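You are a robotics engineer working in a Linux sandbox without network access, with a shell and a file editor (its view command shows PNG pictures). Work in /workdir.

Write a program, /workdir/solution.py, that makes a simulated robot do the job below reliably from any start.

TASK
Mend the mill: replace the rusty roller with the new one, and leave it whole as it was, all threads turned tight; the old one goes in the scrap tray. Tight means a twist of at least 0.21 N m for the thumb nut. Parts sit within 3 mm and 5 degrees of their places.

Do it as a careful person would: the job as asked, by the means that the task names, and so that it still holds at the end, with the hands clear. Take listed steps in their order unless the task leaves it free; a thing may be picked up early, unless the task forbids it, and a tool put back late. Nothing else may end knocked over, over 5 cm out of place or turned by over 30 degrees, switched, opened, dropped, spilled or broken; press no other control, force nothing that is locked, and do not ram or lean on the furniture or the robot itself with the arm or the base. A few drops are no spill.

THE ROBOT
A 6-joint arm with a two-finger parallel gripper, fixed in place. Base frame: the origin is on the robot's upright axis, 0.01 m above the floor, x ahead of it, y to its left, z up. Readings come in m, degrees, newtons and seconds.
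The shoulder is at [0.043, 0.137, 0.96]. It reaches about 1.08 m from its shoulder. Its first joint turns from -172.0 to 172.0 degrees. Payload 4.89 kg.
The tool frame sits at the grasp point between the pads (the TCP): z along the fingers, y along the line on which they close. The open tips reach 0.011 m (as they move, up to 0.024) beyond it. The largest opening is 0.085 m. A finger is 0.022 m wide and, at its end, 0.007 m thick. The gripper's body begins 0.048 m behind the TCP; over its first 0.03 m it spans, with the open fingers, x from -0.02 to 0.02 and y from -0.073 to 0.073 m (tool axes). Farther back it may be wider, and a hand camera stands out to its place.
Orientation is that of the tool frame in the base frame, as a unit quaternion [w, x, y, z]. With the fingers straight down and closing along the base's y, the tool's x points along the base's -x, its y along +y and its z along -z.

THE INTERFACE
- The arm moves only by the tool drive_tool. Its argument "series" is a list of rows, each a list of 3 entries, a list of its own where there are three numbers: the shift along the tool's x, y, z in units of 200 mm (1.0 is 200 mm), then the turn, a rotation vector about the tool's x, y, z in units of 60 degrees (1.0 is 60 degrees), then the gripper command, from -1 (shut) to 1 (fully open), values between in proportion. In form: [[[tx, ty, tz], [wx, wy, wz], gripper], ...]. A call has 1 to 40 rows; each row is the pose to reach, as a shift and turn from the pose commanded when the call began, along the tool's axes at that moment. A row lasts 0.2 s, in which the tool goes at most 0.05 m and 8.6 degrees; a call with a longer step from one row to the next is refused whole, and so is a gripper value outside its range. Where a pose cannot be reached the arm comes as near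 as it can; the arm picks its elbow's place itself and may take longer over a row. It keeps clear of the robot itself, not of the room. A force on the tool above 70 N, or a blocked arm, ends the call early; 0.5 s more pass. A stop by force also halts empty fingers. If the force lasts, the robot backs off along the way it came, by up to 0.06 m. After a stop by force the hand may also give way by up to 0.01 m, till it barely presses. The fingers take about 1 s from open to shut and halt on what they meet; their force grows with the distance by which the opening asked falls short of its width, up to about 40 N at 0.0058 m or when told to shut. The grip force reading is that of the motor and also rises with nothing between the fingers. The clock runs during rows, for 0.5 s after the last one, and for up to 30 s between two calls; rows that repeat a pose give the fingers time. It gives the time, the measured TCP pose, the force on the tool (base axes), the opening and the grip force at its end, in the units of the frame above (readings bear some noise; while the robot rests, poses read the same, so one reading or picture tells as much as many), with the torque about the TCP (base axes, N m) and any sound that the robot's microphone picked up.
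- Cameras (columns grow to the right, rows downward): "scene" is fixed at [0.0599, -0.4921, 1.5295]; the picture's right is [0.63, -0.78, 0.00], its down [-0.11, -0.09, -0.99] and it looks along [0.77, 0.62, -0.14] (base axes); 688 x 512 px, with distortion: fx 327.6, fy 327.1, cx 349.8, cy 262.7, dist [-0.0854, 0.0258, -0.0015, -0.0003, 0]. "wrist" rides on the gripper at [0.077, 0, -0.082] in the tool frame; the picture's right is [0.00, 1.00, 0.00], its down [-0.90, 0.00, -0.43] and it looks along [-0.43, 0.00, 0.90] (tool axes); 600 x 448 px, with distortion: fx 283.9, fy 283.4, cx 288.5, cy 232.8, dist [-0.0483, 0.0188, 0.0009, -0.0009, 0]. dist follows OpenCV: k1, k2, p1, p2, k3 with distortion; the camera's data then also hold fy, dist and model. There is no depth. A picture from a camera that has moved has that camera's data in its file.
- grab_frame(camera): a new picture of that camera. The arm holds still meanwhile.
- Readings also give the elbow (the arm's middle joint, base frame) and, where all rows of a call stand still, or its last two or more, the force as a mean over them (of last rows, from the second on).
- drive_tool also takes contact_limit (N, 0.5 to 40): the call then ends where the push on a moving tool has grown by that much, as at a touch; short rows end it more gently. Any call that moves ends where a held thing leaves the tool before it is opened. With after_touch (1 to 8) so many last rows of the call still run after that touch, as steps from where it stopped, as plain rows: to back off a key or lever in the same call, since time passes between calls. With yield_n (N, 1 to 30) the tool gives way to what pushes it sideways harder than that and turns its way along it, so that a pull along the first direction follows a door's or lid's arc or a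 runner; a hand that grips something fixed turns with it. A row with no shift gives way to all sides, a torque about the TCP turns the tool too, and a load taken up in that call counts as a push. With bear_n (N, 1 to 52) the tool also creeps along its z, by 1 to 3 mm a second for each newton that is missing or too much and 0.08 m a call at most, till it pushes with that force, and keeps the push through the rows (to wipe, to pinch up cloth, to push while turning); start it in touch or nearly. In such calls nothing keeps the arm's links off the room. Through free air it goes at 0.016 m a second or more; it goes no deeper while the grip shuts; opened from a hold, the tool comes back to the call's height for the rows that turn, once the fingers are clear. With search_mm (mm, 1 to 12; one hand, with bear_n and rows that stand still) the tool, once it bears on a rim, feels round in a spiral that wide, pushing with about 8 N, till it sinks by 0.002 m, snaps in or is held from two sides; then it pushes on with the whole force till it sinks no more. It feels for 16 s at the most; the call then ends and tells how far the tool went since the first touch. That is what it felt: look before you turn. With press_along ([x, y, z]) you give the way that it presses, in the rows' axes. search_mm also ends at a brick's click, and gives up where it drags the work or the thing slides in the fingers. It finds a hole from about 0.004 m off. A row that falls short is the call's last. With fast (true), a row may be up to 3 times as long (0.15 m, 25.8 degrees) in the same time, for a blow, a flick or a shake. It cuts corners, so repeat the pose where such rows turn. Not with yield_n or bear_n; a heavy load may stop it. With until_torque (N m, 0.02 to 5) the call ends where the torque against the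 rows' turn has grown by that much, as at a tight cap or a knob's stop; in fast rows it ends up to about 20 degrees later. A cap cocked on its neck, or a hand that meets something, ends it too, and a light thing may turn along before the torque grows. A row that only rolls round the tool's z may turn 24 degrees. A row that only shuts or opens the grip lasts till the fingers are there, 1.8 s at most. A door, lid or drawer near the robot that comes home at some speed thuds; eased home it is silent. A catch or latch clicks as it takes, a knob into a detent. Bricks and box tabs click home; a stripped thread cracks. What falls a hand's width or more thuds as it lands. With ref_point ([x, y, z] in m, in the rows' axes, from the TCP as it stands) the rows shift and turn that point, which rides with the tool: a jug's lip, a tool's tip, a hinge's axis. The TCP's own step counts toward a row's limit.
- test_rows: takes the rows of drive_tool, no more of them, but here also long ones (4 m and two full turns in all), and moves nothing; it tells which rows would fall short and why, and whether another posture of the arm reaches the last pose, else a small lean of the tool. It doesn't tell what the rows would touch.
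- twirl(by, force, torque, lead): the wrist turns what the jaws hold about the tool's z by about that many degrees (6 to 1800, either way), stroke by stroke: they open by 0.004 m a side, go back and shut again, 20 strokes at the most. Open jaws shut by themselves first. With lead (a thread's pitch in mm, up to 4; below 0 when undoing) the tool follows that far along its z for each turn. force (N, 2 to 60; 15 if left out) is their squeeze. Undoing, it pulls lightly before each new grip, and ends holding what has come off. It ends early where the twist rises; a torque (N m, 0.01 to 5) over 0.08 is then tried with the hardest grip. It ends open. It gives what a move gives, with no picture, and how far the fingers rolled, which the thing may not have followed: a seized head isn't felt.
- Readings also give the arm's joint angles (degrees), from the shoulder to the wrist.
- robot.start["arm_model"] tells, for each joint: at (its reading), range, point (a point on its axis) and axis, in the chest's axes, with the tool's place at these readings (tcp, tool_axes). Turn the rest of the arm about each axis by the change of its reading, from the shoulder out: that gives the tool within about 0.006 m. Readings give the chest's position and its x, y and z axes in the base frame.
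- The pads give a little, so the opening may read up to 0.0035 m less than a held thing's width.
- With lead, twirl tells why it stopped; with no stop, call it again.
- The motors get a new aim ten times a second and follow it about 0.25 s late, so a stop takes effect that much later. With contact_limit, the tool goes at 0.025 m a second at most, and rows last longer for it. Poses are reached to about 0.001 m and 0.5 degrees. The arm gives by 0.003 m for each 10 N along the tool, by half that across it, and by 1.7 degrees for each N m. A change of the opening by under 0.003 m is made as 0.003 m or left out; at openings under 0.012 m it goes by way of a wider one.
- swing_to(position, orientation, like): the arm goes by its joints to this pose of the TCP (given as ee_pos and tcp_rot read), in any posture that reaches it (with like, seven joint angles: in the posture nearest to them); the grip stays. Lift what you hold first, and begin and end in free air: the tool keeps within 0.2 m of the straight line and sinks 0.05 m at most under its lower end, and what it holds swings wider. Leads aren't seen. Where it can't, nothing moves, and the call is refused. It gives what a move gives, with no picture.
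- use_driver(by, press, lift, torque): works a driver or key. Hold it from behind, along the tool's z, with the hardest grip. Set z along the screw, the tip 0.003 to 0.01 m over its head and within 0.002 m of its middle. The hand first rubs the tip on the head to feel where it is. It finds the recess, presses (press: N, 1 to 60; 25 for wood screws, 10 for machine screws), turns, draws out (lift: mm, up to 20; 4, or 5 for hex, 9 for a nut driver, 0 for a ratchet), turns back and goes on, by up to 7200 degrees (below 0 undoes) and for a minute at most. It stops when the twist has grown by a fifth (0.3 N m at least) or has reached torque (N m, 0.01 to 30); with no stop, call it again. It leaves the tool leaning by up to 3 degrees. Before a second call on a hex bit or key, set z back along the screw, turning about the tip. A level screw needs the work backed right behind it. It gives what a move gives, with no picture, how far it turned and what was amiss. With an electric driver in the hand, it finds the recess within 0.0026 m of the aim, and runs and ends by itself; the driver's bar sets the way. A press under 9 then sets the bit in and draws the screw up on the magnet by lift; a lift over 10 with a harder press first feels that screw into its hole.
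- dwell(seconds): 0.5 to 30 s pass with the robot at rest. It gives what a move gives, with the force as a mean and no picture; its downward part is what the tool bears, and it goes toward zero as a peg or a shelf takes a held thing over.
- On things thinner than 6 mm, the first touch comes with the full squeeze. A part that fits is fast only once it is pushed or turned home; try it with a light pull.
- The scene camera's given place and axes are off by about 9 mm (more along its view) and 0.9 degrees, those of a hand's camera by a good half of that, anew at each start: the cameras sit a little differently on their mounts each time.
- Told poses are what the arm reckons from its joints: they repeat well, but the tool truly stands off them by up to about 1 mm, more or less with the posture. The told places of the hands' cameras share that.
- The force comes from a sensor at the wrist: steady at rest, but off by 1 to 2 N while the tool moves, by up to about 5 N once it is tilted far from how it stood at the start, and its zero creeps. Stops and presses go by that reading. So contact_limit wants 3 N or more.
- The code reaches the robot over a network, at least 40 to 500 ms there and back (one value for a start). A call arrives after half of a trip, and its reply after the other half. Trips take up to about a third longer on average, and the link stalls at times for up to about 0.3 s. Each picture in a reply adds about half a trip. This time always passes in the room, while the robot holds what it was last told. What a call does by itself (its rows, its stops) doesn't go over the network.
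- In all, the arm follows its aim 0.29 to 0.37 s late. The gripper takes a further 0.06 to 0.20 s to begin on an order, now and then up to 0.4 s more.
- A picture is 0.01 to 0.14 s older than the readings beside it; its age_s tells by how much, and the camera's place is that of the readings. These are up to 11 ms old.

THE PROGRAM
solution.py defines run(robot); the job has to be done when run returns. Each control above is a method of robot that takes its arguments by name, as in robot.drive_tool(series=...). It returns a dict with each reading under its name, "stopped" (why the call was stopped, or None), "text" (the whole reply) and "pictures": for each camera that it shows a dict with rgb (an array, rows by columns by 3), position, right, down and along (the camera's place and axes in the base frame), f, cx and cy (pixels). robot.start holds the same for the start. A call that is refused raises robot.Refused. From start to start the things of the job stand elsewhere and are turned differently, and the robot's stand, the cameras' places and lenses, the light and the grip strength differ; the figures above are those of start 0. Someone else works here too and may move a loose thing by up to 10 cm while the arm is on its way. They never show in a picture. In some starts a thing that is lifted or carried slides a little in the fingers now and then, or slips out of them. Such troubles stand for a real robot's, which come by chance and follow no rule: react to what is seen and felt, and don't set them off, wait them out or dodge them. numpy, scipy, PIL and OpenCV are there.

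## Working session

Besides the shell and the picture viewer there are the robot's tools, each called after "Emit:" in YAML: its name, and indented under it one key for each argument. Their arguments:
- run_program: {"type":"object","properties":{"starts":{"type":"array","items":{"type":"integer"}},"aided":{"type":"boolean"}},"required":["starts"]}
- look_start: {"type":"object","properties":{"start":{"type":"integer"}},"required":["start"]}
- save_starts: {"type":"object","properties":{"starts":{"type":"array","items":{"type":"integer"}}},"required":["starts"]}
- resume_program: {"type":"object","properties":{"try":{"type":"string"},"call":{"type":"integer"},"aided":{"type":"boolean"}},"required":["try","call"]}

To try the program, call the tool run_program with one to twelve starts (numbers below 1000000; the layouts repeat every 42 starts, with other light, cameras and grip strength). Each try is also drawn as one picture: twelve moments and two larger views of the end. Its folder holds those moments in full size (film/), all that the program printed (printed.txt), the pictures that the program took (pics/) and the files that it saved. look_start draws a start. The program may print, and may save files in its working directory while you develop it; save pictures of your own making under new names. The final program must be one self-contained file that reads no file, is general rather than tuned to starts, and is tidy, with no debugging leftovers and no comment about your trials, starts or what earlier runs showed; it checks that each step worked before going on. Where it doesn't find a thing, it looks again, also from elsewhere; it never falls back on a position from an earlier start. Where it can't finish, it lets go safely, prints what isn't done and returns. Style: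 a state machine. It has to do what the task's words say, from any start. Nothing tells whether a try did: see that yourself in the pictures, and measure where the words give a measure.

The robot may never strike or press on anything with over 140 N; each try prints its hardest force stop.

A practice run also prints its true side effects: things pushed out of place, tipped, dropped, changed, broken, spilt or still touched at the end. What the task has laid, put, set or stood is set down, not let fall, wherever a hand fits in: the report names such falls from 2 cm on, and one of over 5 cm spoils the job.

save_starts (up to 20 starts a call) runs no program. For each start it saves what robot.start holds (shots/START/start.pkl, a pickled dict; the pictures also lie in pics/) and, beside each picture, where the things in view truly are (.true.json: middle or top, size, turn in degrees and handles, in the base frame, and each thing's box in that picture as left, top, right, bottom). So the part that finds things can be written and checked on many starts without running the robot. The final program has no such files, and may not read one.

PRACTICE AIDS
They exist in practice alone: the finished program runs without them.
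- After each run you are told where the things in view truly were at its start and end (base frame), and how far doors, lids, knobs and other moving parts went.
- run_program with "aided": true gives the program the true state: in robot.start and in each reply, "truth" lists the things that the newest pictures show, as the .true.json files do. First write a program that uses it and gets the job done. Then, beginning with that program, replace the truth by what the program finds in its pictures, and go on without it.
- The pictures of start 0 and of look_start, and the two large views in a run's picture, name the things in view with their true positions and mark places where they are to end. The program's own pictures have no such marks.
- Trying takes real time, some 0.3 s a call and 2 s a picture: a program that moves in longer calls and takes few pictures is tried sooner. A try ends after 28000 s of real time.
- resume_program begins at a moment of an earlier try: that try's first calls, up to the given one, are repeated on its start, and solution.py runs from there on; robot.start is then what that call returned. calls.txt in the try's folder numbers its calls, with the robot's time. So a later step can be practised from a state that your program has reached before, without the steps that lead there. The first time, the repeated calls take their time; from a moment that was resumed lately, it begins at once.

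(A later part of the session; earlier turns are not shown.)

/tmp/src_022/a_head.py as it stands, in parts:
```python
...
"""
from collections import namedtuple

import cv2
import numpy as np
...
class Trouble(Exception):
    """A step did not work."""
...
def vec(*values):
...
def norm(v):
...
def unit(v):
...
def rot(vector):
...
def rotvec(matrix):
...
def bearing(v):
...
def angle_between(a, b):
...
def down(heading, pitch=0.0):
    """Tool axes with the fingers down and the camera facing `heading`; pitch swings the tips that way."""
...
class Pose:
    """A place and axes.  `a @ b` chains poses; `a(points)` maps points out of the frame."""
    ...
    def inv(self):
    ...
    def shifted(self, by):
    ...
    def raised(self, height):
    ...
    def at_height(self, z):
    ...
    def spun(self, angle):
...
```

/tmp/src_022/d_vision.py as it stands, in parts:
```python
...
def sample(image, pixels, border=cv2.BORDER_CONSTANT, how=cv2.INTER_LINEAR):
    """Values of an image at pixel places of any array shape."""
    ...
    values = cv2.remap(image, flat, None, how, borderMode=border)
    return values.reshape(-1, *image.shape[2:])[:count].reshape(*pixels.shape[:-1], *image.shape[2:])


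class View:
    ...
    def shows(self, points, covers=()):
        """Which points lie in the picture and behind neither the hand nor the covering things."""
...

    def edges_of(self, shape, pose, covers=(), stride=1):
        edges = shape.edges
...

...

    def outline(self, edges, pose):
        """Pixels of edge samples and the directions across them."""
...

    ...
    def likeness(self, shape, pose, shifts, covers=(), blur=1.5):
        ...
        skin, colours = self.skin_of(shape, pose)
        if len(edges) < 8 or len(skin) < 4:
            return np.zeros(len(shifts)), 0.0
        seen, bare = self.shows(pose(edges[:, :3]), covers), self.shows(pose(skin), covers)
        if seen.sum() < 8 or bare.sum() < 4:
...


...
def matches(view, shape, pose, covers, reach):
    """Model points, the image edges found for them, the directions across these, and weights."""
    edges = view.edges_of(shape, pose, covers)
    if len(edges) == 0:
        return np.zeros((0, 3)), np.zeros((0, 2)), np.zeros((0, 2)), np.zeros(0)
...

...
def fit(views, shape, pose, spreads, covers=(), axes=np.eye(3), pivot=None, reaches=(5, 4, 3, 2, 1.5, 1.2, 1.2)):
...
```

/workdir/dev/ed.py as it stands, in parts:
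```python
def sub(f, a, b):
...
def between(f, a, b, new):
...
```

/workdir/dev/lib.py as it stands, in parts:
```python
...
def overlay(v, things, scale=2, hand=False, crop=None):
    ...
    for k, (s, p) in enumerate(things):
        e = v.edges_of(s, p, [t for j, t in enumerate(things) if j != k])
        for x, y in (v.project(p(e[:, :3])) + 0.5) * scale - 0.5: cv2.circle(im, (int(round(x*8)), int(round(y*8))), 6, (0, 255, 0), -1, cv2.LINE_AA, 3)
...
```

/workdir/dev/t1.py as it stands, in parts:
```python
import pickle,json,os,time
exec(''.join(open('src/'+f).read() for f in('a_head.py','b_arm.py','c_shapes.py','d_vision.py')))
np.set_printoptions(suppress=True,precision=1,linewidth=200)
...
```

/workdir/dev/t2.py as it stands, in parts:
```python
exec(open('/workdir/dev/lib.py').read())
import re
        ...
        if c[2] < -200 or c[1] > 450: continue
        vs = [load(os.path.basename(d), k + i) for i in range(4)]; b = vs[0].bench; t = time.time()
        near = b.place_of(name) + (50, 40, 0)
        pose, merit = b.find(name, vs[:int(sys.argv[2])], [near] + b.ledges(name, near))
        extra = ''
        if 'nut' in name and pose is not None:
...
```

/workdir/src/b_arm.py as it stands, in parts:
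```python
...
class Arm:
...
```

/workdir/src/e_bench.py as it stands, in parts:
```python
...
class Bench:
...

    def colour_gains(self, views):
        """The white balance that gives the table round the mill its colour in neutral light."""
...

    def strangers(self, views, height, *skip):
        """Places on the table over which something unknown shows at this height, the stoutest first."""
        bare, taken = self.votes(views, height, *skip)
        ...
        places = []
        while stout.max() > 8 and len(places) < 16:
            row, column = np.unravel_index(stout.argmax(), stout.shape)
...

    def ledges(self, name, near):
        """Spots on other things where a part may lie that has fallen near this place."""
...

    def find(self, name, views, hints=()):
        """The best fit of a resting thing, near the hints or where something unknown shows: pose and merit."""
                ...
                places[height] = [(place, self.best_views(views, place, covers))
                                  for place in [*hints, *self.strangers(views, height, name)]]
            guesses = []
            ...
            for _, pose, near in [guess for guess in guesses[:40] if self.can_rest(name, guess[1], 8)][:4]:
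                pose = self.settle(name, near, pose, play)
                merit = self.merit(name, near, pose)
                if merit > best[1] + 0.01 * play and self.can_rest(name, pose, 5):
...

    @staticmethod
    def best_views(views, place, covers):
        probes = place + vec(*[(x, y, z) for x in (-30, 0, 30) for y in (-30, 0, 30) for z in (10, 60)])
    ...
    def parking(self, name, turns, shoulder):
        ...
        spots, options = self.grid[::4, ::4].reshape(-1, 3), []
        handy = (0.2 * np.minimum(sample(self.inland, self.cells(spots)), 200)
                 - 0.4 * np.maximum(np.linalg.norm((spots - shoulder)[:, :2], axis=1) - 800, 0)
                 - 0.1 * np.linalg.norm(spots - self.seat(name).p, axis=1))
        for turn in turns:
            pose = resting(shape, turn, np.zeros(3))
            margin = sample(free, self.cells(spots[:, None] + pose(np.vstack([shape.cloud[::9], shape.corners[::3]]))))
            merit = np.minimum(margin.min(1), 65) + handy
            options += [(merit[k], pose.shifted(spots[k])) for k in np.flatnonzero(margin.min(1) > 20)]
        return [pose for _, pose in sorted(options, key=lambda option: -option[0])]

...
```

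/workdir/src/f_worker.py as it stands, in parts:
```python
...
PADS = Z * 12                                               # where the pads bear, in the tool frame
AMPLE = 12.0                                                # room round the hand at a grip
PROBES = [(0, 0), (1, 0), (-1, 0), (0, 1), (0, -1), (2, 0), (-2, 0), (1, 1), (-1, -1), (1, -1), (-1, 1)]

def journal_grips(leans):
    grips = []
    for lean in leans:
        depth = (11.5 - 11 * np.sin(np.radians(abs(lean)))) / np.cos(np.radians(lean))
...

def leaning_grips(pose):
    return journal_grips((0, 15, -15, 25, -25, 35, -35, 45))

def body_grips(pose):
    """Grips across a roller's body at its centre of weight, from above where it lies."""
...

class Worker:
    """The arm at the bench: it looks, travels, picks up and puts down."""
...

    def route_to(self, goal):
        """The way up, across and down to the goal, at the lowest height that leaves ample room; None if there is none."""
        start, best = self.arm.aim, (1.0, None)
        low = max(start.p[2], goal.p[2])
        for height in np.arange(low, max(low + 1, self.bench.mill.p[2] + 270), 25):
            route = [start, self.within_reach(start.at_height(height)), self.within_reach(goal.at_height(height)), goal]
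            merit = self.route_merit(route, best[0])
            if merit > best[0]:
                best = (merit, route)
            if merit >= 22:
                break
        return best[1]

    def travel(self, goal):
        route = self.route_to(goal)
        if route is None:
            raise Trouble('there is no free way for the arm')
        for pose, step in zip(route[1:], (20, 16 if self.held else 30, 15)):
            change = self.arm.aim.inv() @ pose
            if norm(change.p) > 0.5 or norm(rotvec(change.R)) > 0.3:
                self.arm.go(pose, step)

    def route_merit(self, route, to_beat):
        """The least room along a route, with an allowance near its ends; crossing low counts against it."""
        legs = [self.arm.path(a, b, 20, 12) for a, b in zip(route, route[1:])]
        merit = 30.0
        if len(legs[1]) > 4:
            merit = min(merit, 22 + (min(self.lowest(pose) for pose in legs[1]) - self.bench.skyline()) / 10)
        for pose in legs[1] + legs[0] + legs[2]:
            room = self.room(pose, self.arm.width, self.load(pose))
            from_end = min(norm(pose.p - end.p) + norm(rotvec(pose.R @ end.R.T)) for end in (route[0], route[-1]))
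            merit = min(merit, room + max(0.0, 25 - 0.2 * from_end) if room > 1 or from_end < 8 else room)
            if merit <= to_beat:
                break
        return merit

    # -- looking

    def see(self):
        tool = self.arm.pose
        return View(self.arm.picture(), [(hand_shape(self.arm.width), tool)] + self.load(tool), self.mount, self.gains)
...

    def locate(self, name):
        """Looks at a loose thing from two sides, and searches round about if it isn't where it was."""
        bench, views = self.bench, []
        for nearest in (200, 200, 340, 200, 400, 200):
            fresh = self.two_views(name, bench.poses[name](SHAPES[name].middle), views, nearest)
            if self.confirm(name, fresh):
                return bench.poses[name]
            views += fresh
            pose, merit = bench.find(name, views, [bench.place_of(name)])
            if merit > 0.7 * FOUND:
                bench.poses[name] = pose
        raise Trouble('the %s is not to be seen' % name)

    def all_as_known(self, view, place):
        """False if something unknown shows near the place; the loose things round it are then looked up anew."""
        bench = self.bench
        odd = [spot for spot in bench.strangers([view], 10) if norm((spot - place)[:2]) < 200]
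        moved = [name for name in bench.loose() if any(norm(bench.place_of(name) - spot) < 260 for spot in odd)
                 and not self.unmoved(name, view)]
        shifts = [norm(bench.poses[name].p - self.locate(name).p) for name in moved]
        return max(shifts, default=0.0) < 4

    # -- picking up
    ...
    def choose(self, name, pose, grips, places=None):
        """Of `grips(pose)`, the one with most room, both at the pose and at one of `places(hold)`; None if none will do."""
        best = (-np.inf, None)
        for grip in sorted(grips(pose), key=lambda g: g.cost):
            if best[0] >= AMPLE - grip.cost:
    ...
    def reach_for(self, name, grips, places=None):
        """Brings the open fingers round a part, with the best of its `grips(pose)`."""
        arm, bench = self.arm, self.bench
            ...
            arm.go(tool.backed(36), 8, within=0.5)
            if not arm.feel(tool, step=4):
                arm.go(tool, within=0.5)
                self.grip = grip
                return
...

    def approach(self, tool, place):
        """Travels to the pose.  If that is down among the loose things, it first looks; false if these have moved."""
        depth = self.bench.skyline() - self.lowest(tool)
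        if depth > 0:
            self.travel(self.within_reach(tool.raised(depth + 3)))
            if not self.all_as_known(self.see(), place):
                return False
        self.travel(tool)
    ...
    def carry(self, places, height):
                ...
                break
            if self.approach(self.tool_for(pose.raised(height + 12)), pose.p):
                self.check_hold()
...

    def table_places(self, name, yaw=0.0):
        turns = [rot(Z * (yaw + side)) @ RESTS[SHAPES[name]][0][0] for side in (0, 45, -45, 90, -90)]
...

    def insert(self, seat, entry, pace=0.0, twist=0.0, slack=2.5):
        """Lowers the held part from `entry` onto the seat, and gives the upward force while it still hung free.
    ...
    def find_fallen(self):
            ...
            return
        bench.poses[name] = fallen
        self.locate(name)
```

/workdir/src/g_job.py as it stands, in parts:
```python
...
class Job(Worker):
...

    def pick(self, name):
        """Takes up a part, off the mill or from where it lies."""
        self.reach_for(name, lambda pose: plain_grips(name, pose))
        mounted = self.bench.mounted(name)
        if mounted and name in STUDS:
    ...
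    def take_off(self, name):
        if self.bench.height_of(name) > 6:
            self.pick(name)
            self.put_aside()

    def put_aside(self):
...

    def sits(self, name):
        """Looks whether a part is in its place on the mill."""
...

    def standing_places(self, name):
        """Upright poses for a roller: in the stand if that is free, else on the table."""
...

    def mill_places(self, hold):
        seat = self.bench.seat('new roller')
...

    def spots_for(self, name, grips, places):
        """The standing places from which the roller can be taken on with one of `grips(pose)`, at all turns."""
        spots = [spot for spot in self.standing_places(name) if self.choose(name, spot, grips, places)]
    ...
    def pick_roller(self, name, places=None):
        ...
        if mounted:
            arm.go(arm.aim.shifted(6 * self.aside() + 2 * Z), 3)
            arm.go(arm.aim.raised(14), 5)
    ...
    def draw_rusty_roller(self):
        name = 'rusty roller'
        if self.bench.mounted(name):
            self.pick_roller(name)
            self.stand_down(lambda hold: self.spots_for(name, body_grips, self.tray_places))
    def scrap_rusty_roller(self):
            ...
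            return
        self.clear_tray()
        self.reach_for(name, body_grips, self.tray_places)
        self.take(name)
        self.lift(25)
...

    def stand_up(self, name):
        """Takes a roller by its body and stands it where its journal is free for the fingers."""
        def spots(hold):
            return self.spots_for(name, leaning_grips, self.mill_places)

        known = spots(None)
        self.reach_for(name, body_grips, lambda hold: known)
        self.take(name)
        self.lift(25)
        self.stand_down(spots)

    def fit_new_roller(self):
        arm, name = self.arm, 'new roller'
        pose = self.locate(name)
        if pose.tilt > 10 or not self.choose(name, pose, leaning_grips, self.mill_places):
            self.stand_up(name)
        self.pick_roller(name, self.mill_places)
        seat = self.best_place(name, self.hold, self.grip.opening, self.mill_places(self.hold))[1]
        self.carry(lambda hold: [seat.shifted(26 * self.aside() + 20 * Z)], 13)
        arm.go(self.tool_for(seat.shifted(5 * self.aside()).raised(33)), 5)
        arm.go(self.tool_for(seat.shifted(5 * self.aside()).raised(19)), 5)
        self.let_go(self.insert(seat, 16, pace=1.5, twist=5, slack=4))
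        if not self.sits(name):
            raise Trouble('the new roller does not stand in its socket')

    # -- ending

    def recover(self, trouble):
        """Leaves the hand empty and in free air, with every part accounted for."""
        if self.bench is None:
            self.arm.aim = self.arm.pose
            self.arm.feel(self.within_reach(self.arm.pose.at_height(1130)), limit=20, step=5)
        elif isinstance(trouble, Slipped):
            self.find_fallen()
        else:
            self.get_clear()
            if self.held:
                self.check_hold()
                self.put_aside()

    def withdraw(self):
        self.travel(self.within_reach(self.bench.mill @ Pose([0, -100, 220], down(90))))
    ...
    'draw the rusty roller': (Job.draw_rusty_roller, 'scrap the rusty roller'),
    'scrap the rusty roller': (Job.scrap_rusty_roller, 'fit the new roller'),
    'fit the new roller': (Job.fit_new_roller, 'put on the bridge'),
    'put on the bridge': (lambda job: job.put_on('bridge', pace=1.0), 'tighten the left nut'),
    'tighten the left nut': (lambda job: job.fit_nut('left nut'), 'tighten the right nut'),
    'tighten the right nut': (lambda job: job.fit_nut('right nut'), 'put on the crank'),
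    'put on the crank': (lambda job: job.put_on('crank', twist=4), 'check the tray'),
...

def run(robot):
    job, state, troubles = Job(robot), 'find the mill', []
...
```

View /tmp/o.png

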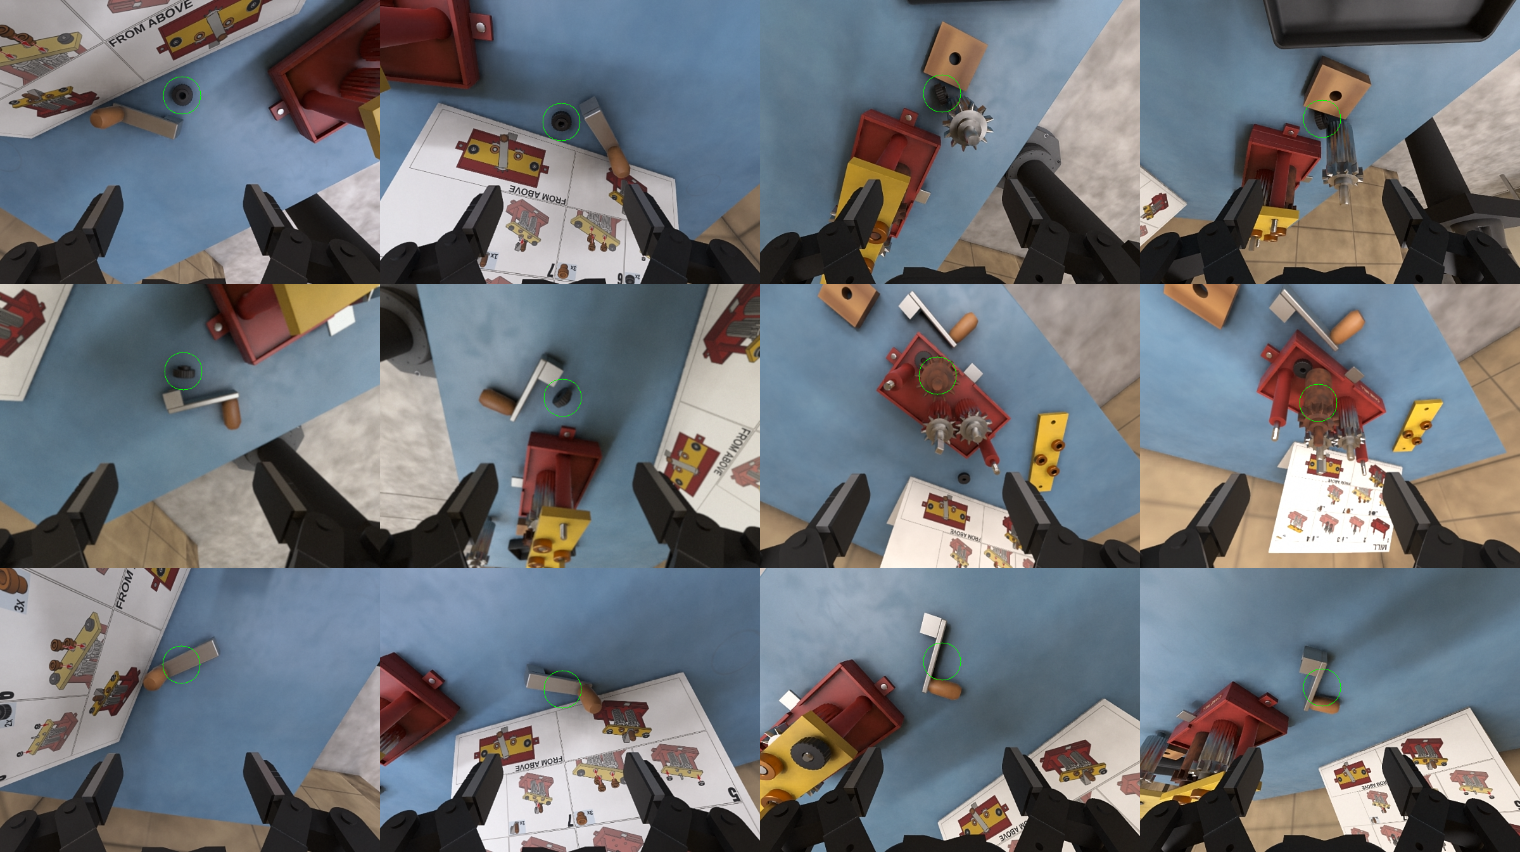

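```bash
cd /workdir && cat > /tmp/e4.py <<'E'
exec(open('/workdir/dev/ed.py').read())
between('d_vision.py', "    def edges_of", "    def outline", '''    def edges_of(self, shape, pose, stride=1):
        """The edge samples that the shape turns to the camera."""
        eye, edges = pose.inv()(self.eye.p), shape.edges
        sight = eye - edges[:, :3]
        first, second = (sight * edges[:, 6:9]).sum(1) > 0, (sight * edges[:, 9:12]).sum(1) > 0
        across = np.linalg.norm(np.cross(unit(sight), edges[:, 3:6]), axis=1) > 0.25
        edges = edges[np.where(edges[:, 12] > 0, first != second, first | second) & across][::stride]
        return edges[~shape.hides(eye, edges[:, :3])]

    def skin_of(self, shape, pose):
        """The face samples that the shape turns to the camera, and their colours."""
        eye = pose.inv()(self.eye.p)
        facing = (unit(eye - shape.skin[:, :3]) * shape.skin[:, 3:]).sum(1) > 0.45
        index = np.flatnonzero(facing & (shape.colours != 'mirror'))
        index = index[::max(1, len(index) // 60)]
        index = index[~shape.hides(eye, shape.skin[index, :3])]
        return shape.skin[index, :3], shape.colours[index]

''')
sub('d_vision.py', '''    edges = view.edges_of(shape, pose, covers)
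''', '''    edges = view.edges_of(shape, pose)
    edges = edges[view.shows(pose(edges[:, :3]), covers)]
''')
sub('d_vision.py', '''        if len(edges) < 8 or len(skin) < 4:
            return np.zeros(len(shifts)), 0.0
''', '')
sub('/workdir/dev/lib.py', "e = v.edges_of(s, p, [t for j, t in enumerate(things) if j != k])", "e = v.edges_of(s, p); e = e[v.shows(p(e[:, :3]), [t for j, t in enumerate(things) if j != k])]")
sub('e_bench.py', "def strangers(self, views, height, *skip):", "def strangers(self, views, height, least, *skip):")
sub('e_bench.py', "while stout.max() > 8 and len(places) < 16:", "while stout.max() > least / 2 and len(places) < 16:")
sub('e_bench.py', "over which something unknown shows at this height,", "over which something unknown and at least so wide shows at this height,")
sub('e_bench.py', "self.strangers(views, height, name)", "self.strangers(views, height, 6, name)")
sub('f_worker.py', "bench.strangers([view], 10)", "bench.strangers([view], 10, 16)")
between('e_bench.py', "    def ledges", "    def find(", '''    def landings(self, name, near):
        """Spots on the table and on other things where a part may lie that has fallen near this place."""
        spots = [self.poses[other](spot) for other in self.poses if other != name for spot in LEDGES.get(other, ())]
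        return ([spot for spot in spots if norm((spot - near)[:2]) < 250]
                + [near + (x, y, 0) for x in (-64, 0, 64) for y in (-64, 0, 64)])

''')
s = open('dev/t2.py').read().replace("[near] + b.ledges(name, near)", "b.landings(name, near)").replace("t = time.time()\n", "t = time.time()\n        for n in ('crank', 'left nut', 'right nut', 'bridge'):\n            if n != name and n not in b.seated: b.poses.pop(n)\n").replace('vs[:2]', 'vs[:int(sys.argv[2])]')
open('dev/t2.py', 'w').write(s)
E
python /tmp/e4.py; (python dev/t2.py 'nut|rusty' 4 > /tmp/a.txt & python dev/t2.py 'crank' 4 > /tmp/b.txt; wait); cat /tmp/a.txt /tmp/b.txt | sed -e 's/array//' -e 's/  */ /g'
```

```text
_start0 left nut [-161. 117. -128.] tilt 0 -> (([ 0.1, -0.5, 0.2]), 0) 0.98 flipped 0.68 6s
_start0 right nut [ 56. -34. -90.] tilt 90 -> (([-217.4, 149.6, -38.8]), 0) 0.87 flipped 0.34 6s
_start0 rusty roller [ 49. -37. -38.] tilt 0 -> (([ 0.3, -0.5, 1.5]), 0) 1.28 2s
_start1 left nut [-223. 107. -128.] tilt 180 -> (([0.4, 0.2, 0. ]), 180) 0.79 flipped 0.54 6s
start12 left nut [-131. -45. -129.] tilt 0 -> (([-0.5, 0.7, 1.1]), 0) 0.82 flipped 0.47 6s
start12 right nut [ 120. 319. -129.] tilt 180 -> (([0.4, 1.4, 1.1]), 180) 0.91 flipped 0.67 3s
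start12 rusty roller [ 50. -38. -38.] tilt 0 -> (([-0.6, 0.7, 2.5]), 0) 1.12 2s
start14 left nut [-360. 69. -128.] tilt 180 -> (([-0.4, -0.1, -0.3]), 180) 0.87 flipped 0.66 3s
start14 right nut [-267. 265. -121.] tilt 90 -> (([-0.2, 0.4, -0.3]), 92) 0.76 flipped 0.53 4s
start14 rusty roller [ 24. -39. -37.] tilt 0 -> (([-0.2, -0.8, 0.9]), 0) 1.14 2s
start15 left nut [-349. 38. -128.] tilt 0 -> (([ 0.6, -0.2, -0.3]), 0) 0.87 flipped 0.63 4s
start15 right nut [-42. 9. 13.] tilt 0 -> (([-0.5, 0.2, -1.1]), 0) 1.00 flipped 0.59 5s
start15 rusty roller [ 49. -38. -37.] tilt 0 -> (([ 0.1, -0.5, 1. ]), 0) 0.93 2s
_start2 left nut [-146. -29. -128.] tilt 0 -> (([ 1. , -1.4, -0.3]), 0) 0.75 flipped 0.46 7s
_start3 right nut [ 176. -33. -120.] tilt 90 -> (([-181.7, 23.4, 133. ]), 0) 0.25 flipped 0.15 7s
_start5 right nut [ 210. -117. -127.] tilt 180 -> (([-0.3, -0.5, -0.9]), 180) 0.91 flipped 0.60 6s
_start5 rusty roller [278. -26. -99.] tilt 105 -> (([ 1.9, -0. , -0.8]), 106) 1.43 32s
_start9 left nut [-187. -21. -120.] tilt 90 -> (([ 0.6, 0.3, -0.2]), 90) 0.82 flipped 0.52 6s
_start9 right nut [ 135. 167. -128.] tilt 0 -> (([ 0. , 0.6, -0.4]), 0) 0.93 flipped 0.67 5s
_start9 rusty roller [ 51. -35. -37.] tilt 0 -> (([-0.3, -0.2, 0.7]), 0) 1.09 2s
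_start0 crank [ 100. -101. -122.] tilt 89 -> (([-0.7, 0.1, -0.2]), 90) 1.11 25s
_start1 crank [-290. 117. -105.] tilt 16 -> (([-0.4, 0.6, 0.4]), 16) 0.81 65s
start14 crank [ 101. -195. -123.] tilt 90 -> (([-0.5, -0.3, -0.3]), 89) 0.99 25s
start15 crank [-427. -6. -122.] tilt 89 -> (([-0.7, -0.3, -0.6]), 91) 0.76 37s
_start2 crank [-198. 60. -122.] tilt 89 -> (([ 0.2, -0.6, -0.8]), 91) 0.82 81s
_start3 crank [-216. 23. -122.] tilt 89 -> (([-0.5, -0.3, -0.1]), 89) 0.86 54s
_start5 crank [-143. -120. -122.] tilt 89 -> (([-0.9, -3.2, 0.8]), 92) 0.55 73s
_start7 crank [-115. 105. -123.] tilt 89 -> (([ 0. , -0. , -0.4]), 89) 0.85 76s
_start9 crank [-192. -84. -122.] tilt 89 -> (([ 0.7, 0.1, -0.8]), 90) 0.77 67s
```

```bash
cd /workdir && cat > /tmp/v.py <<'E'
exec(open('/workdir/dev/lib.py').read())
ims = []
RESTS[CRANK] = RESTS[CRANK][1:3]
for s, k, name in ((5,16,'crank'),(3,14,'crank'),(9,21,'left nut')):
    vs = [load('025_start%d' % s, k + i) for i in range(4)]; b = vs[0].bench
    if 'nut' in name: b.poses.pop('crank')
    pose, m = b.find(name, vs, [b.place_of(name)])
    for v in vs:
        r = 25 if 'nut' in name else 75
        ims.append(overlay(v, [(SHAPES[name], pose)], 150 // r, crop=(pose(SHAPES[name].middle), r)))
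sheet(ims, 4)
E
python /tmp/v.py
```

```text
(no output)
```

View /tmp/o.png

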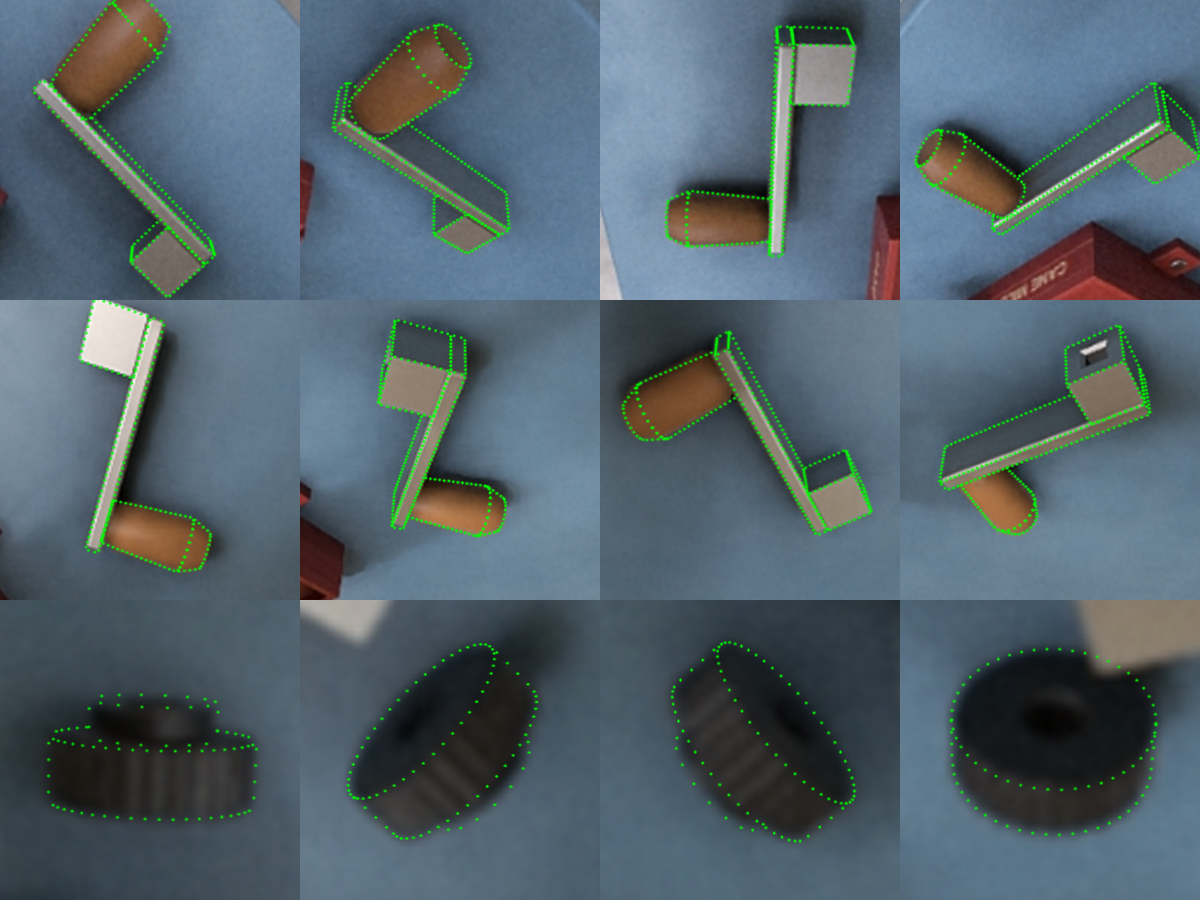

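```bash
cd /workdir && cat > /tmp/e5.py <<'E'
exec(open('/workdir/dev/ed.py').read())
# ---- bench
sub('e_bench.py', '''    def find(self''', '''    def rounds(self, near, shoulder):
        """The place itself, then spots in widening circles on the part of the table that is in reach."""
        spots = [near + rot(Z * angle)[:, 0] * radius for radius, step in ((250, 60), (500, 36))
                 for angle in range(0, 360, step)]
        return [near] + [spot for spot in spots
                         if sample(np.uint8(self.top), self.cells(spot[None]))[0] and norm(spot - shoulder) < 1100]

    def find(self''')
sub('e_bench.py', "pose = self.settle(name, near, pose, play)\n", "pose = self.settle(name, near, self.settle(name, near, pose, play), play)\n")
sub('e_bench.py', '''        handy = (0.2 * np.minimum(sample(self.inland, self.cells(spots)), 200)
                 - 0.4 * np.maximum(np.linalg.norm((spots - shoulder)[:, :2], axis=1) - 800, 0)
                 - 0.1 * np.linalg.norm(spots - self.seat(name).p, axis=1))
        for turn in turns:''', '''        handy = (0.25 * np.minimum(sample(self.inland, self.cells(spots)), 280)
                 - 0.4 * np.maximum(np.linalg.norm((spots - shoulder)[:, :2], axis=1) - 830, 0)
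                 - 0.3 * np.linalg.norm((spots - self.seat(name).p)[:, :2], axis=1))
        for rank, turn in enumerate(turns):''')
sub('e_bench.py', "np.minimum(margin.min(1), 65) + handy", "np.minimum(margin.min(1), 50) + handy - 0.5 * rank")
sub('e_bench.py', '''        return [pose for _, pose in sorted(options, key=lambda option: -option[0])]''',
'''        poses = [pose for _, pose in sorted(options, key=lambda option: -option[0])]
        return poses[:100] + poses[100:3000:11]''')
# ---- worker
sub('f_worker.py', '''def journal_grips(leans):
    grips = []
    for lean in leans:''', '''# For parts that have tumbled: where the fingers can pinch them (middle, direction, width), and how to put them down.
PINCHES = {NUT: [(Z * 2.5, rot(Z * angle)[:, 0], 29.2) for angle in range(0, 360, 30)],
           CRANK: [(at, side * way, width) for at, way, width in ((vec(77, 0, 62), X, 26), (vec(0, 0, 16), Y, 24))
                   for side in (1, -1)],
           BRIDGE: [(X * x, side * Y, 58) for x in (0, -17, 17) for side in (1, -1)]}
SIDES = {NUT: [rot(Y * 90) @ rot(Z * angle) for angle in range(0, 360, 30)], CRANK: [rot(X * 90), rot(X * -90)]}
BITES = [(0, 9), (4, 6), (-4, 6), (6.5, 4), (-6.5, 4), (8, 2.5), (-8, 2.5)]     # a pinch's place across and up the pads


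def journal_grips(name, pose):
    """Grips from above on a standing roller's journal."""
    grips = []
    for lean in (0, 15, -15, 25, -25, 35, -35, 45):''')
sub('f_worker.py', "\n\n\n# For parts that have tumbled", "\n# For parts that have tumbled")
between('f_worker.py', "def leaning_grips", "def body_grips", "")
sub('f_worker.py', "def body_grips(pose):", "def body_grips(name, pose):")
sub('f_worker.py', '''class Worker:''', '''def stays_above(shape, turn, tool, width):
    """True if the hand, at `tool` in the part's frame, keeps off the table with the part resting at this turn."""
    tool = resting(shape, turn, np.zeros(3)) @ tool
    return (angle_between(tool.axis, -Z) < 68 and tool(CAMERA_BODY.corners)[:, 2].min() > 14
            and tool(hand_shape(width).corners)[:, 2].min() > 0.7)


def slanted_grips(name, pose):
    """Grips with which a tumbled part can be put down upright or, if it lies upside down, at least on its side."""
    shape, grips = SHAPES[name], []
    turns = [RESTS[shape][0][0]] + (SIDES.get(shape, []) if pose.tilt > 110 else [])
    for (middle, closing, width), angle in product(PINCHES[shape], range(0, 360, 10)):
        along = rot(closing * angle) @ Z
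        axes = np.c_[np.cross(closing, along), closing, along]
        for across, depth in BITES if pose.R[2] @ along < -0.3 else []:
            tool = Pose(middle - axes @ (across, 0, tip_reach(width) - depth), axes)
            fits = stays_above(shape, pose.R, tool, width) and [stays_above(shape, turn, tool, width) for turn in turns]
            if fits and any(fits):
                cost = (9 - depth) + angle_between(pose.R @ along, -Z) / 30 + 20 * (not fits[0])
                grips.append(Grip(tool, width, width + 16, cost))
    return grips


class Worker:''')
sub('a_head.py', "from collections import namedtuple\n", "from collections import namedtuple\nfrom itertools import product\n")
between('f_worker.py', "    def route_to", "    # -- looking", '''    def route_to(self, goal):
        """The lowest way up, across and down to the goal that leaves ample room; None if there is none.

        A load is rather carried round a thing than over it, so that it would not fall far.
        """
        start, best = self.arm.aim, (1.0, None)
        low, wanted = max(start.p[2], goal.p[2]), 14 if self.held else 22
        heights = np.arange(low, max(low + 1, self.bench.mill.p[2] + 270), 12 if self.held else 25)
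        for height, detour in product(heights, (0, 40, -40, 80, -80) if self.held else (0,)):
            up, over = self.within_reach(start.at_height(height)), self.within_reach(goal.at_height(height))
            aside, ahead = detour * unit(np.cross(over.p - up.p, Z)), 0.1 * (over.p - up.p)
            corners = [up.shifted(aside + ahead), over.shifted(aside - ahead)] if detour else []
            if all(self.bench.from_edge(corner.p) > 80 for corner in corners):
                route = [start, up, *corners, over, goal]
                best = max(best, (self.route_merit(route, wanted, best[0]), route), key=lambda option: option[0])
            if best[0] >= wanted:
                break
        return best[1]

    def route_merit(self, route, wanted, to_beat):
        """The least room along a route, with an allowance near its ends; crossing low counts against it."""
        legs = [self.arm.path(a, b, 15, 12) for a, b in zip(route, route[1:])]
        across, merit = sum(legs[1:-1], []), wanted
        if len(across) > 4:
            level = self.bench.floor + CARRY_HEIGHT if self.held else self.bench.skyline()
            merit += min(min(self.lowest(pose) for pose in across) - level, 0) / 10
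        for pose in across + legs[0] + legs[-1]:
            if merit <= to_beat:
                break
            room = self.room(pose, self.arm.width, self.load(pose))
            from_end = min(norm(pose.p - end.p) + norm(rotvec(pose.R @ end.R.T)) for end in (route[0], route[-1]))
            merit = min(merit, room + max(0.0, wanted + 3 - 0.2 * from_end) if room > 1 or from_end < 8 else room)
        return merit

    def travel(self, goal):
        route = self.route_to(goal)
        if route is None:
            raise Trouble('there is no free way for the arm')
        for pose in route[1:]:
            change = self.arm.aim.inv() @ pose
            if norm(change.p) > 0.5 or norm(rotvec(change.R)) > 0.3:
                self.arm.go(pose, 15 if self.held or pose is goal else 28)

''')
sub('f_worker.py', "AMPLE = 12.0 ", "CARRY_HEIGHT = 45.0                                         # of a load over the table\nAMPLE = 12.0 ")
sub('e_bench.py', '''    def colour_gains''', '''    def from_edge(self, points):
        """How far inside the table's edge the points lie."""
        return sample(self.inland, self.cells(points))

    def colour_gains''')
sub('e_bench.py', "np.minimum(sample(self.inland, self.cells(spots)), 280)", "np.minimum(self.from_edge(spots), 280)")
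sub('e_bench.py', "self.cells(spot[None]))[0] and", "self.cells(spot)) and")
sub('d_vision.py', ".reshape(*pixels.shape[:-1], *image.shape[2:])", ".reshape(pixels.shape[:-1] + image.shape[2:])")
between('f_worker.py', "    def locate", "    def all_as_known", '''    def locate(self, name):
        """Looks at a loose thing from two sides, and searches for it if it isn't where it was."""
        views = self.two_views(name, self.bench.poses[name](SHAPES[name].middle))
        if not self.confirm(name, views):
            self.search(name, views)
        return self.bench.poses[name]

    def search(self, name, views=()):
        """Looks for a thing round its last place, then farther and farther off; what may be it is viewed closely."""
        bench, shape, last = self.bench, SHAPES[name], self.bench.place_of(name)
        for place in bench.rounds(last, self.arm.kin.origin):
            views = [*views, *self.two_views(name, place, views[-2:], 320)]
            pose, merit = bench.find(name, views, bench.landings(name, last) if place is last else ())
            if merit > 0.6 * FOUND:
                views += self.two_views(name, pose(shape.middle), views[-2:])
                pose, merit = bench.find(name, views, [vec(*pose(shape.middle)[:2], pose(shape.corners)[:, 2].min())])
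            if merit > FOUND:
                bench.poses[name] = pose
                return
        raise Trouble('the %s is not to be seen' % name)

''')
between('f_worker.py', "    def all_as_known", "        shifts = [", '''    def all_as_known(self, view, place):
        """Checks the loose things round a place; false if one of them has been moved."""
        bench = self.bench
        odd = [spot for spot in bench.strangers([view], 10, 16) if norm((spot - place)[:2]) < 200]
        doubtful = [name for name in bench.loose() if any(norm(bench.place_of(name) - spot) < 260 for spot in odd)
                    or self.held and norm((bench.place_of(name) - place)[:2]) < 40]
        moved = [name for name in doubtful if not self.unmoved(name, view)]
''')
between('f_worker.py', "    def approach", "        if depth > 0:", '''    def approach(self, tool, place):
        """Travels to the pose.  If that is down among the loose things, it first looks; false if these have moved."""
        level = self.bench.skyline()
        if self.held:
            level = min(level, max(self.lowest(self.arm.aim) - 3, self.bench.floor + CARRY_HEIGHT + 5))
        depth = level - self.lowest(tool)
''')
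sub('f_worker.py', "if self.approach(self.tool_for(pose.raised(height + 12)), pose.p):", "if self.approach(self.tool_for(pose.raised(height + 12)), pose(SHAPES[self.held].middle)):")
sub('f_worker.py', '''            if not arm.feel(tool, step=4):
                arm.go(tool, within=0.5)
''', '''            touched = arm.feel(tool, step=4)
            if norm(arm.pose.p - tool.p) < 2 or not touched:
                arm.go(arm.pose.raised(0.7) if touched else tool, within=0.5)
''')
sub('f_worker.py', "sorted(grips(pose), key", "sorted(grips(name, pose), key")
sub('f_worker.py', "Of `grips(pose)`, the one with most room, both at the pose and at one of `places(hold)`; None if none will do.", "The grip with most room, both at the pose and at one of `places(hold)`; None if none will do.")
sub('f_worker.py', "`grips(pose)`.", "`grips(name, pose)`.")
between('f_worker.py', "    def table_places", "    def insert", '''    def table_places(self, name, turn=np.eye(3), yaws=(0,)):
        return self.bench.parking(name, [rot(Z * yaw) @ turn for yaw in yaws], self.arm.kin.origin)

    def park(self):
        """Puts the held part aside on the table: upright if the grip allows it, else on its side."""
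        name, shape, tool = self.held, SHAPES[self.held], self.grip.pose
        turns = [RESTS[shape][0][0]] + SIDES.get(shape, [])
        turn = next((turn for turn in turns if stays_above(shape, turn, tool, self.grip.width)), turns[0])
        yaws = bearing(self.arm.pose.R[:, 1]) - bearing(turn @ tool.R[:, 1]) + vec(0, 45, -45, 90, -90, 135, -135, 180)
        self.set_down(self.carry(lambda hold: self.table_places(name, turn, yaws), 14))

''')
sub('f_worker.py', '''        bench.poses[name] = fallen
        self.locate(name)''', '''        bench.poses[name] = fallen
        self.search(name)''')
# ---- job
between('g_job.py', "    def pick(self", "        mounted = ", '''    def set_upright(self, name):
        """A part that lies so that it can't be gripped from above is stood on the free table."""
        for _ in range(4):
            if self.choose(name, self.bench.poses[name], plain_grips) or self.bench.mounted(name):
                break
            self.reach_for(name, slanted_grips)
            self.take(name)
            self.lift(25)
            self.park()
            self.search(name)

    def pick(self, name):
        """Takes up a part, off the mill or from where it lies."""
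        self.set_upright(name)
        self.reach_for(name, plain_grips)
''')
sub('g_job.py', '''        if self.bench.height_of(name) > 6:
            self.pick(name)
            self.put_aside()
''', '''        """Gets a part off the mill and upright onto the table."""
        bench = self.bench
        if bench.height_of(name) < 40 and not self.choose(name, bench.poses[name], slanted_grips):
            return      # it has fallen where the fingers can't get in yet
        self.set_upright(name)
        if bench.height_of(name) > 6:
            self.pick(name)
            self.park()

    def gather(self):
        """With the mill open, fetches out whatever has fallen into it."""
        for name in ('bridge', 'crank', *STUDS):
            self.take_off(name)
''')
between('g_job.py', "    def sits(", "    def standing_places", '''    def sits(self, name, views=None):
        """Looks whether a part is in its place on the mill."""
        bench, shape, roller = self.bench, SHAPES[name], 'roller' in name
        seat, top = bench.seat(name), Z * shape.high[2] * 0.7
        views = views or self.two_views(name, seat(top), nearest=160)
        pose = fit(views, shape, seat, [3, 3, 3, 3, 3, 5], bench.things(name))[0]
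        error = seat.inv() @ pose
        off = error(top * roller) - top * roller
        turned = abs(error.yaw) > (4.5 if shape in (CRANK, BRIDGE, DRIVE_ROLLER) else 180)
        if (bench.merit(name, views, pose) > FOUND and not turned and error.tilt < 4.5
                and norm(off[:2]) < 2.5 and abs(off[2]) < (5 if roller else 2.5)):
            bench.poses[name] = seat
            bench.seated.add(name)
            return True
        bench.seated.discard(name)
        return False

    def raised_bushes(self):
        mill = self.bench.mill
        views = self.two_views('bridge', mill(Z * 16), nearest=160)
        return [at for at in AXLES if self.bench.bush_rise(views, at) > 1.5]

    def seat_bushes(self):
        """A bush that a knock has pushed up in the bridge is pressed home with the finger tips."""
        arm, mill, opening = self.arm, self.bench.mill, 13
        for at in self.raised_bushes():
            tools = [mill @ Pose([*at, 16 + tip_reach(opening)], down(heading)) for heading in (105, 15, -75, -165)]
            tool = max(tools, key=lambda pose: self.room(pose.raised(35), opening))
            self.travel(tool.raised(35))
            arm.jaws(opening)
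            arm.go(tool.raised(28), 8, within=0.4)
            hanging = arm.weigh()
            arm.feel(tool.raised(-3), limit=4)
            if arm.pose.p[2] - tool.p[2] < 15:
                arm.press(25)
                arm.ease(hanging + 3)
            rise = arm.pose.p[2] - tool.p[2]
            arm.go(tool.raised(45), 8)
            if rise > 2:
                raise Trouble('a bush does not go home')

    # -- the rollers

    def aside(self, name):
        """The level direction in which a roller comes clear of the other two."""
        x = self.bench.mill.inv()(self.bench.seat(name).p)[0]
        return self.bench.mill.R @ (Y if name == 'drive roller' else unit([x, -44, 0]))

''')
sub('e_bench.py', '''    @staticmethod
    def best_views''', '''    def bush_rise(self, views, at):
        """How far a bush stands up out of the seated bridge."""
        covers = self.things('bridge')
        home = fit(views, BRIDGE, self.mill, [2, 2, 2, 0, 0, 1], covers)[0] @ Pose([*at, 0])
        fits = [fit(views, BUSH, home.raised(rise), [0.5, 0.5, 4, 0, 0, 0], covers, reaches=(3, 2, 1.5, 1.2))
                for rise in (0, 3, 6, 9)]
        return max(fits, key=lambda found: found[1])[0].p[2] - home.p[2]

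    @staticmethod
    def best_views''')
between('g_job.py', "    def mill_places", "    def spots_for", '''    def mill_places(self, name):
        """A roller's poses in its socket with the teeth in mesh, as a function of the hold."""
        seat = self.bench.seat(name)
        return lambda hold: [seat.spun(angle) for angle in np.arange(0, 360, 90 if name == 'drive roller' else TOOTH)]

''')
s = open('/workdir/src/g_job.py').read().replace('leaning_grips', 'journal_grips').replace('self.aside()', 'self.aside(name)').replace("with one of `grips(pose)`", "with one of the grips")
open('/workdir/src/g_job.py', 'w').write(s)
between('g_job.py', "    def stand_up(", "    # -- ending", '''    def stand_up(self, name):
        """Takes a roller by its body and stands it where its journal is free for the fingers."""
        spots = self.spots_for(name, journal_grips, self.mill_places(name))
        self.reach_for(name, body_grips, lambda hold: spots)
        self.take(name)
        self.lift(25)
        self.stand_down(lambda hold: self.spots_for(name, journal_grips, self.mill_places(name)))

    def fit_roller(self, name):
        arm, places, aside = self.arm, self.mill_places(name), self.aside(name)
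        pose = self.locate(name)
        if pose.tilt > 20 or not self.choose(name, pose, journal_grips, places):
            self.stand_up(name)
        self.pick_roller(name, places)
        seat = self.best_place(name, self.hold, self.grip.opening, places(self.hold))[1]
        self.carry(lambda hold: [seat.shifted(26 * aside + 20 * Z)], 13)
        arm.go(self.tool_for(seat.shifted(5 * aside).raised(33)), 5)
        arm.go(self.tool_for(seat.shifted(5 * aside).raised(19)), 5)
        self.let_go(self.insert(seat, 16, pace=1.5, twist=5, slack=4))
        if not self.sits(name):
            raise Trouble('the %s does not stand in its socket' % name)

    def check_rollers(self, *names):
        """Puts back any of these rollers that has been knocked out of its place."""
        views = self.two_views(None, self.bench.mill(-25 * Z))
        for name in [name for name in names if not self.sits(name, views)]:
            if not self.sits(name):
                self.fit_roller(name)

    def fit_new_roller(self):
        self.check_rollers('drive roller', 'sound roller')
        if not (self.bench.mounted('new roller') and self.sits('new roller')):
            self.fit_roller('new roller')

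    def fit_bridge(self):
        if self.bench.height_of('bridge') < 40:
            self.check_rollers('drive roller', 'sound roller', 'new roller')
        self.put_on('bridge', pace=1.0)

''')
sub('g_job.py', '''        self.clear_tray()
        self.reach_for(name, body_grips, self.tray_places)''', '''        self.clear_tray()
        self.draw_rusty_roller()
        self.reach_for(name, body_grips, self.tray_places)''')
sub('g_job.py', '''        name = 'rusty roller'
        if self.bench.mounted(name):
''', '''        """Stands the rusty roller where it can be taken by its body."""
        name, pose = 'rusty roller', self.bench.poses['rusty roller']
        if pose.tilt < 20 and (self.bench.height_of(name) > 11 or not self.choose(name, pose, body_grips, self.tray_places)):
''')
sub('g_job.py', '''    def withdraw(self):''', '''    def put_down_here(self):
        """The last resort for a held part: straight down till it touches."""
        if self.held:
            self.arm.feel(self.arm.pose.raised(self.bench.floor - self.lowest(self.arm.pose) - 10))
            self.release()

    def withdraw(self):''')
sub('g_job.py', "(Job.scrap_rusty_roller, 'fit the new roller'),", "(Job.scrap_rusty_roller, 'gather the parts'),\n    'gather the parts': (Job.gather, 'fit the new roller'),")
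sub('g_job.py', "(lambda job: job.put_on('bridge', pace=1.0), ", "(Job.fit_bridge, ")
sub('g_job.py', "job.fit_nut('right nut'), 'put on the crank'),", "job.fit_nut('right nut'), 'seat the bushes'),\n    'seat the bushes': (Job.seat_bushes, 'put on the crank'),")
between('g_job.py', "def run(robot)", None, '''def give_up(job, state, trouble):
    """Lets go safely and tells what is left."""
    steps = (lambda: job.recover(trouble), job.put_down_here, job.withdraw)
    for step in steps if job.bench else steps[:1]:
        try:
            step()
        except (Trouble, job.arm.robot.Refused) as further:
            print('While letting go:', further)
    left = []
    while state:
        left.append(state)
        state = STATES[state][1]
    print('Not done:', '; '.join(left))


def run(robot):
    job, state, troubles = Job(robot), 'find the mill', []
    while state and len(troubles) < TRIES:
        step, following = STATES[state]
        try:
            if troubles:
                job.recover(troubles[-1])
            step(job)
            state, troubles = following, []
        except (Trouble, robot.Refused) as trouble:
            print('Trouble in "%s": %s' % (state, trouble))
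            troubles.append(trouble)
    if state:
        give_up(job, state, troubles[-1])
''')
E
python /tmp/e5.py && ./mk.sh && cat > /tmp/v.py <<'E'
exec(open('/workdir/dev/lib.py').read())
import re
for d in sorted(glob.glob('/workdir/runs/023_*')):
    r = os.path.basename(d); out = []
    for l in open(d + '/log.txt'):
        m = re.search(r'p(\d+) +sits (new roller|bridge|crank|left nut|right nut) -> True', l)
        if not m: continue
        vs = [load(r, int(m[1]) - i) for i in (1, 0)]; b = vs[0].bench
        if m[2] == 'bridge': out.append('bush ' + ' '.join('%.1f' % b.bush_rise(vs, at) for at in AXLES))
        for n in (('drive roller', 'sound roller', 'new roller') if m[2] == 'new roller' else (m[2],)):
            seat = b.seat(n); top = Z * SHAPES[n].high[2] * 0.7 * ('roller' in n); p = fit(vs, SHAPES[n], seat, [3, 3, 3, 3, 3, 5], b.things(n))[0]; e = seat.inv() @ p; off = e(top) - top
            out.append('%s %.1f z%.1f y%.0f t%.0f m%.2f' % (n[0], norm(off[:2]), off[2], e.yaw * ('nut' not in n), e.tilt, b.merit(n, vs, p)))
    if out: print(r[-3:], ' | '.join(out))
for s, k in ((0, 30), (12, 25), (14, 30), (15, 32), (5, 27)):
    vs = [load('025_start%d' % s, k + i) for i in range(2)]; b = vs[0].bench
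    b.poses['bridge'] = p = b.settle('bridge', vs, b.poses['bridge'], 0); b.mill = p
    print(s, ['%.1f' % b.bush_rise(vs, at) for at in AXLES])
E
python /tmp/v.py
```

```text
1929 solution.py
134 d 0.1 z2.1 y-0 t1 m0.80 | s 0.3 z2.4 y1 t0 m0.88 | n 0.2 z2.2 y0 t0 m1.24 | bush 0.3 -0.2 1.0 | b 0.2 z0.5 y-0 t1 m0.93 | l 0.4 z-0.3 y0 t1 m0.93 | r 0.4 z-0.0 y-0 t2 m1.05 | c 2.0 z-0.7 y0 t1 m1.14
136 d 0.3 z1.3 y-0 t0 m0.64 | s 0.4 z1.9 y0 t2 m0.57 | n 0.5 z1.8 y-0 t1 m0.90 | bush 0.8 0.1 0.5 | b 0.4 z0.4 y0 t1 m0.88 | l 0.4 z-0.9 y0 t1 m0.96 | r 0.6 z-1.2 y-0 t1 m1.00 | c 1.0 z-0.9 y-1 t1 m0.80
144 d 0.1 z2.8 y-0 t0 m0.91 | s 0.2 z2.5 y-1 t0 m0.96 | n 0.3 z2.4 y1 t0 m1.23 | bush -0.1 0.1 -0.1 | b 0.7 z0.0 y-0 t0 m0.97 | l 0.1 z0.1 y-0 t2 m1.03 | r 0.4 z-0.1 y0 t1 m0.92 | c 1.4 z-1.2 y-0 t2 m0.96
147 d 0.3 z2.5 y-0 t1 m0.86 | s 0.2 z2.6 y-1 t0 m1.02 | n 0.2 z2.3 y4 t1 m1.11 | bush 1.5 0.6 0.6 | b 0.2 z0.3 y-0 t1 m0.96 | l 0.4 z-0.5 y0 t1 m1.09 | r 0.3 z-0.3 y-0 t1 m0.92
152 d 0.5 z1.5 y-0 t1 m0.69 | s 0.5 z1.5 y0 t1 m0.79 | n 0.7 z1.8 y-0 t0 m1.00 | bush 0.3 -0.3 0.4 | b 0.5 z0.3 y0 t0 m0.91 | l 0.3 z-0.8 y0 t1 m0.94 | r 0.3 z-0.3 y0 t1 m0.86 | c 0.8 z0.8 y-0 t1 m0.94
153 d 0.1 z2.4 y0 t0 m0.77 | s 0.2 z1.9 y1 t1 m0.86 | n 0.6 z2.0 y-0 t0 m1.11 | bush -0.2 0.6 0.2 | b 0.8 z0.0 y-0 t0 m0.94 | l 0.3 z-0.6 y-0 t1 m1.12 | r 0.4 z-0.4 y-0 t2 m1.02 | c 1.4 z-1.4 y-0 t1 m0.92
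162 d 0.4 z1.6 y-1 t0 m0.83 | s 0.3 z2.0 y0 t0 m0.82 | n 0.1 z1.9 y-1 t1 m1.09 | bush 0.2 0.3 0.1 | b 0.4 z-0.0 y-0 t0 m0.95 | l 0.2 z-0.3 y0 t1 m0.77 | r 0.1 z0.0 y-0 t1 m0.86 | c 1.8 z-0.9 y1 t1 m0.90
167 d 0.1 z2.5 y-0 t1 m0.95 | s 0.1 z2.4 y-1 t0 m0.96 | n 0.5 z2.1 y-1 t0 m1.23 | bush 0.3 0.3 0.5 | b 0.5 z-0.2 y-0 t1 m0.97 | l 0.2 z-0.5 y-0 t0 m0.80 | r 0.3 z0.2 y-0 t2 m0.89 | c 1.4 z-1.2 y-0 t1 m0.97
0 ['1.2', '3.3', '0.8']
12 ['-0.3', '1.1', '1.8']
14 ['3.6', '1.3', '1.1']
15 ['2.5', '1.7', '0.7']
5 ['3.8', '3.4', '2.2']
```

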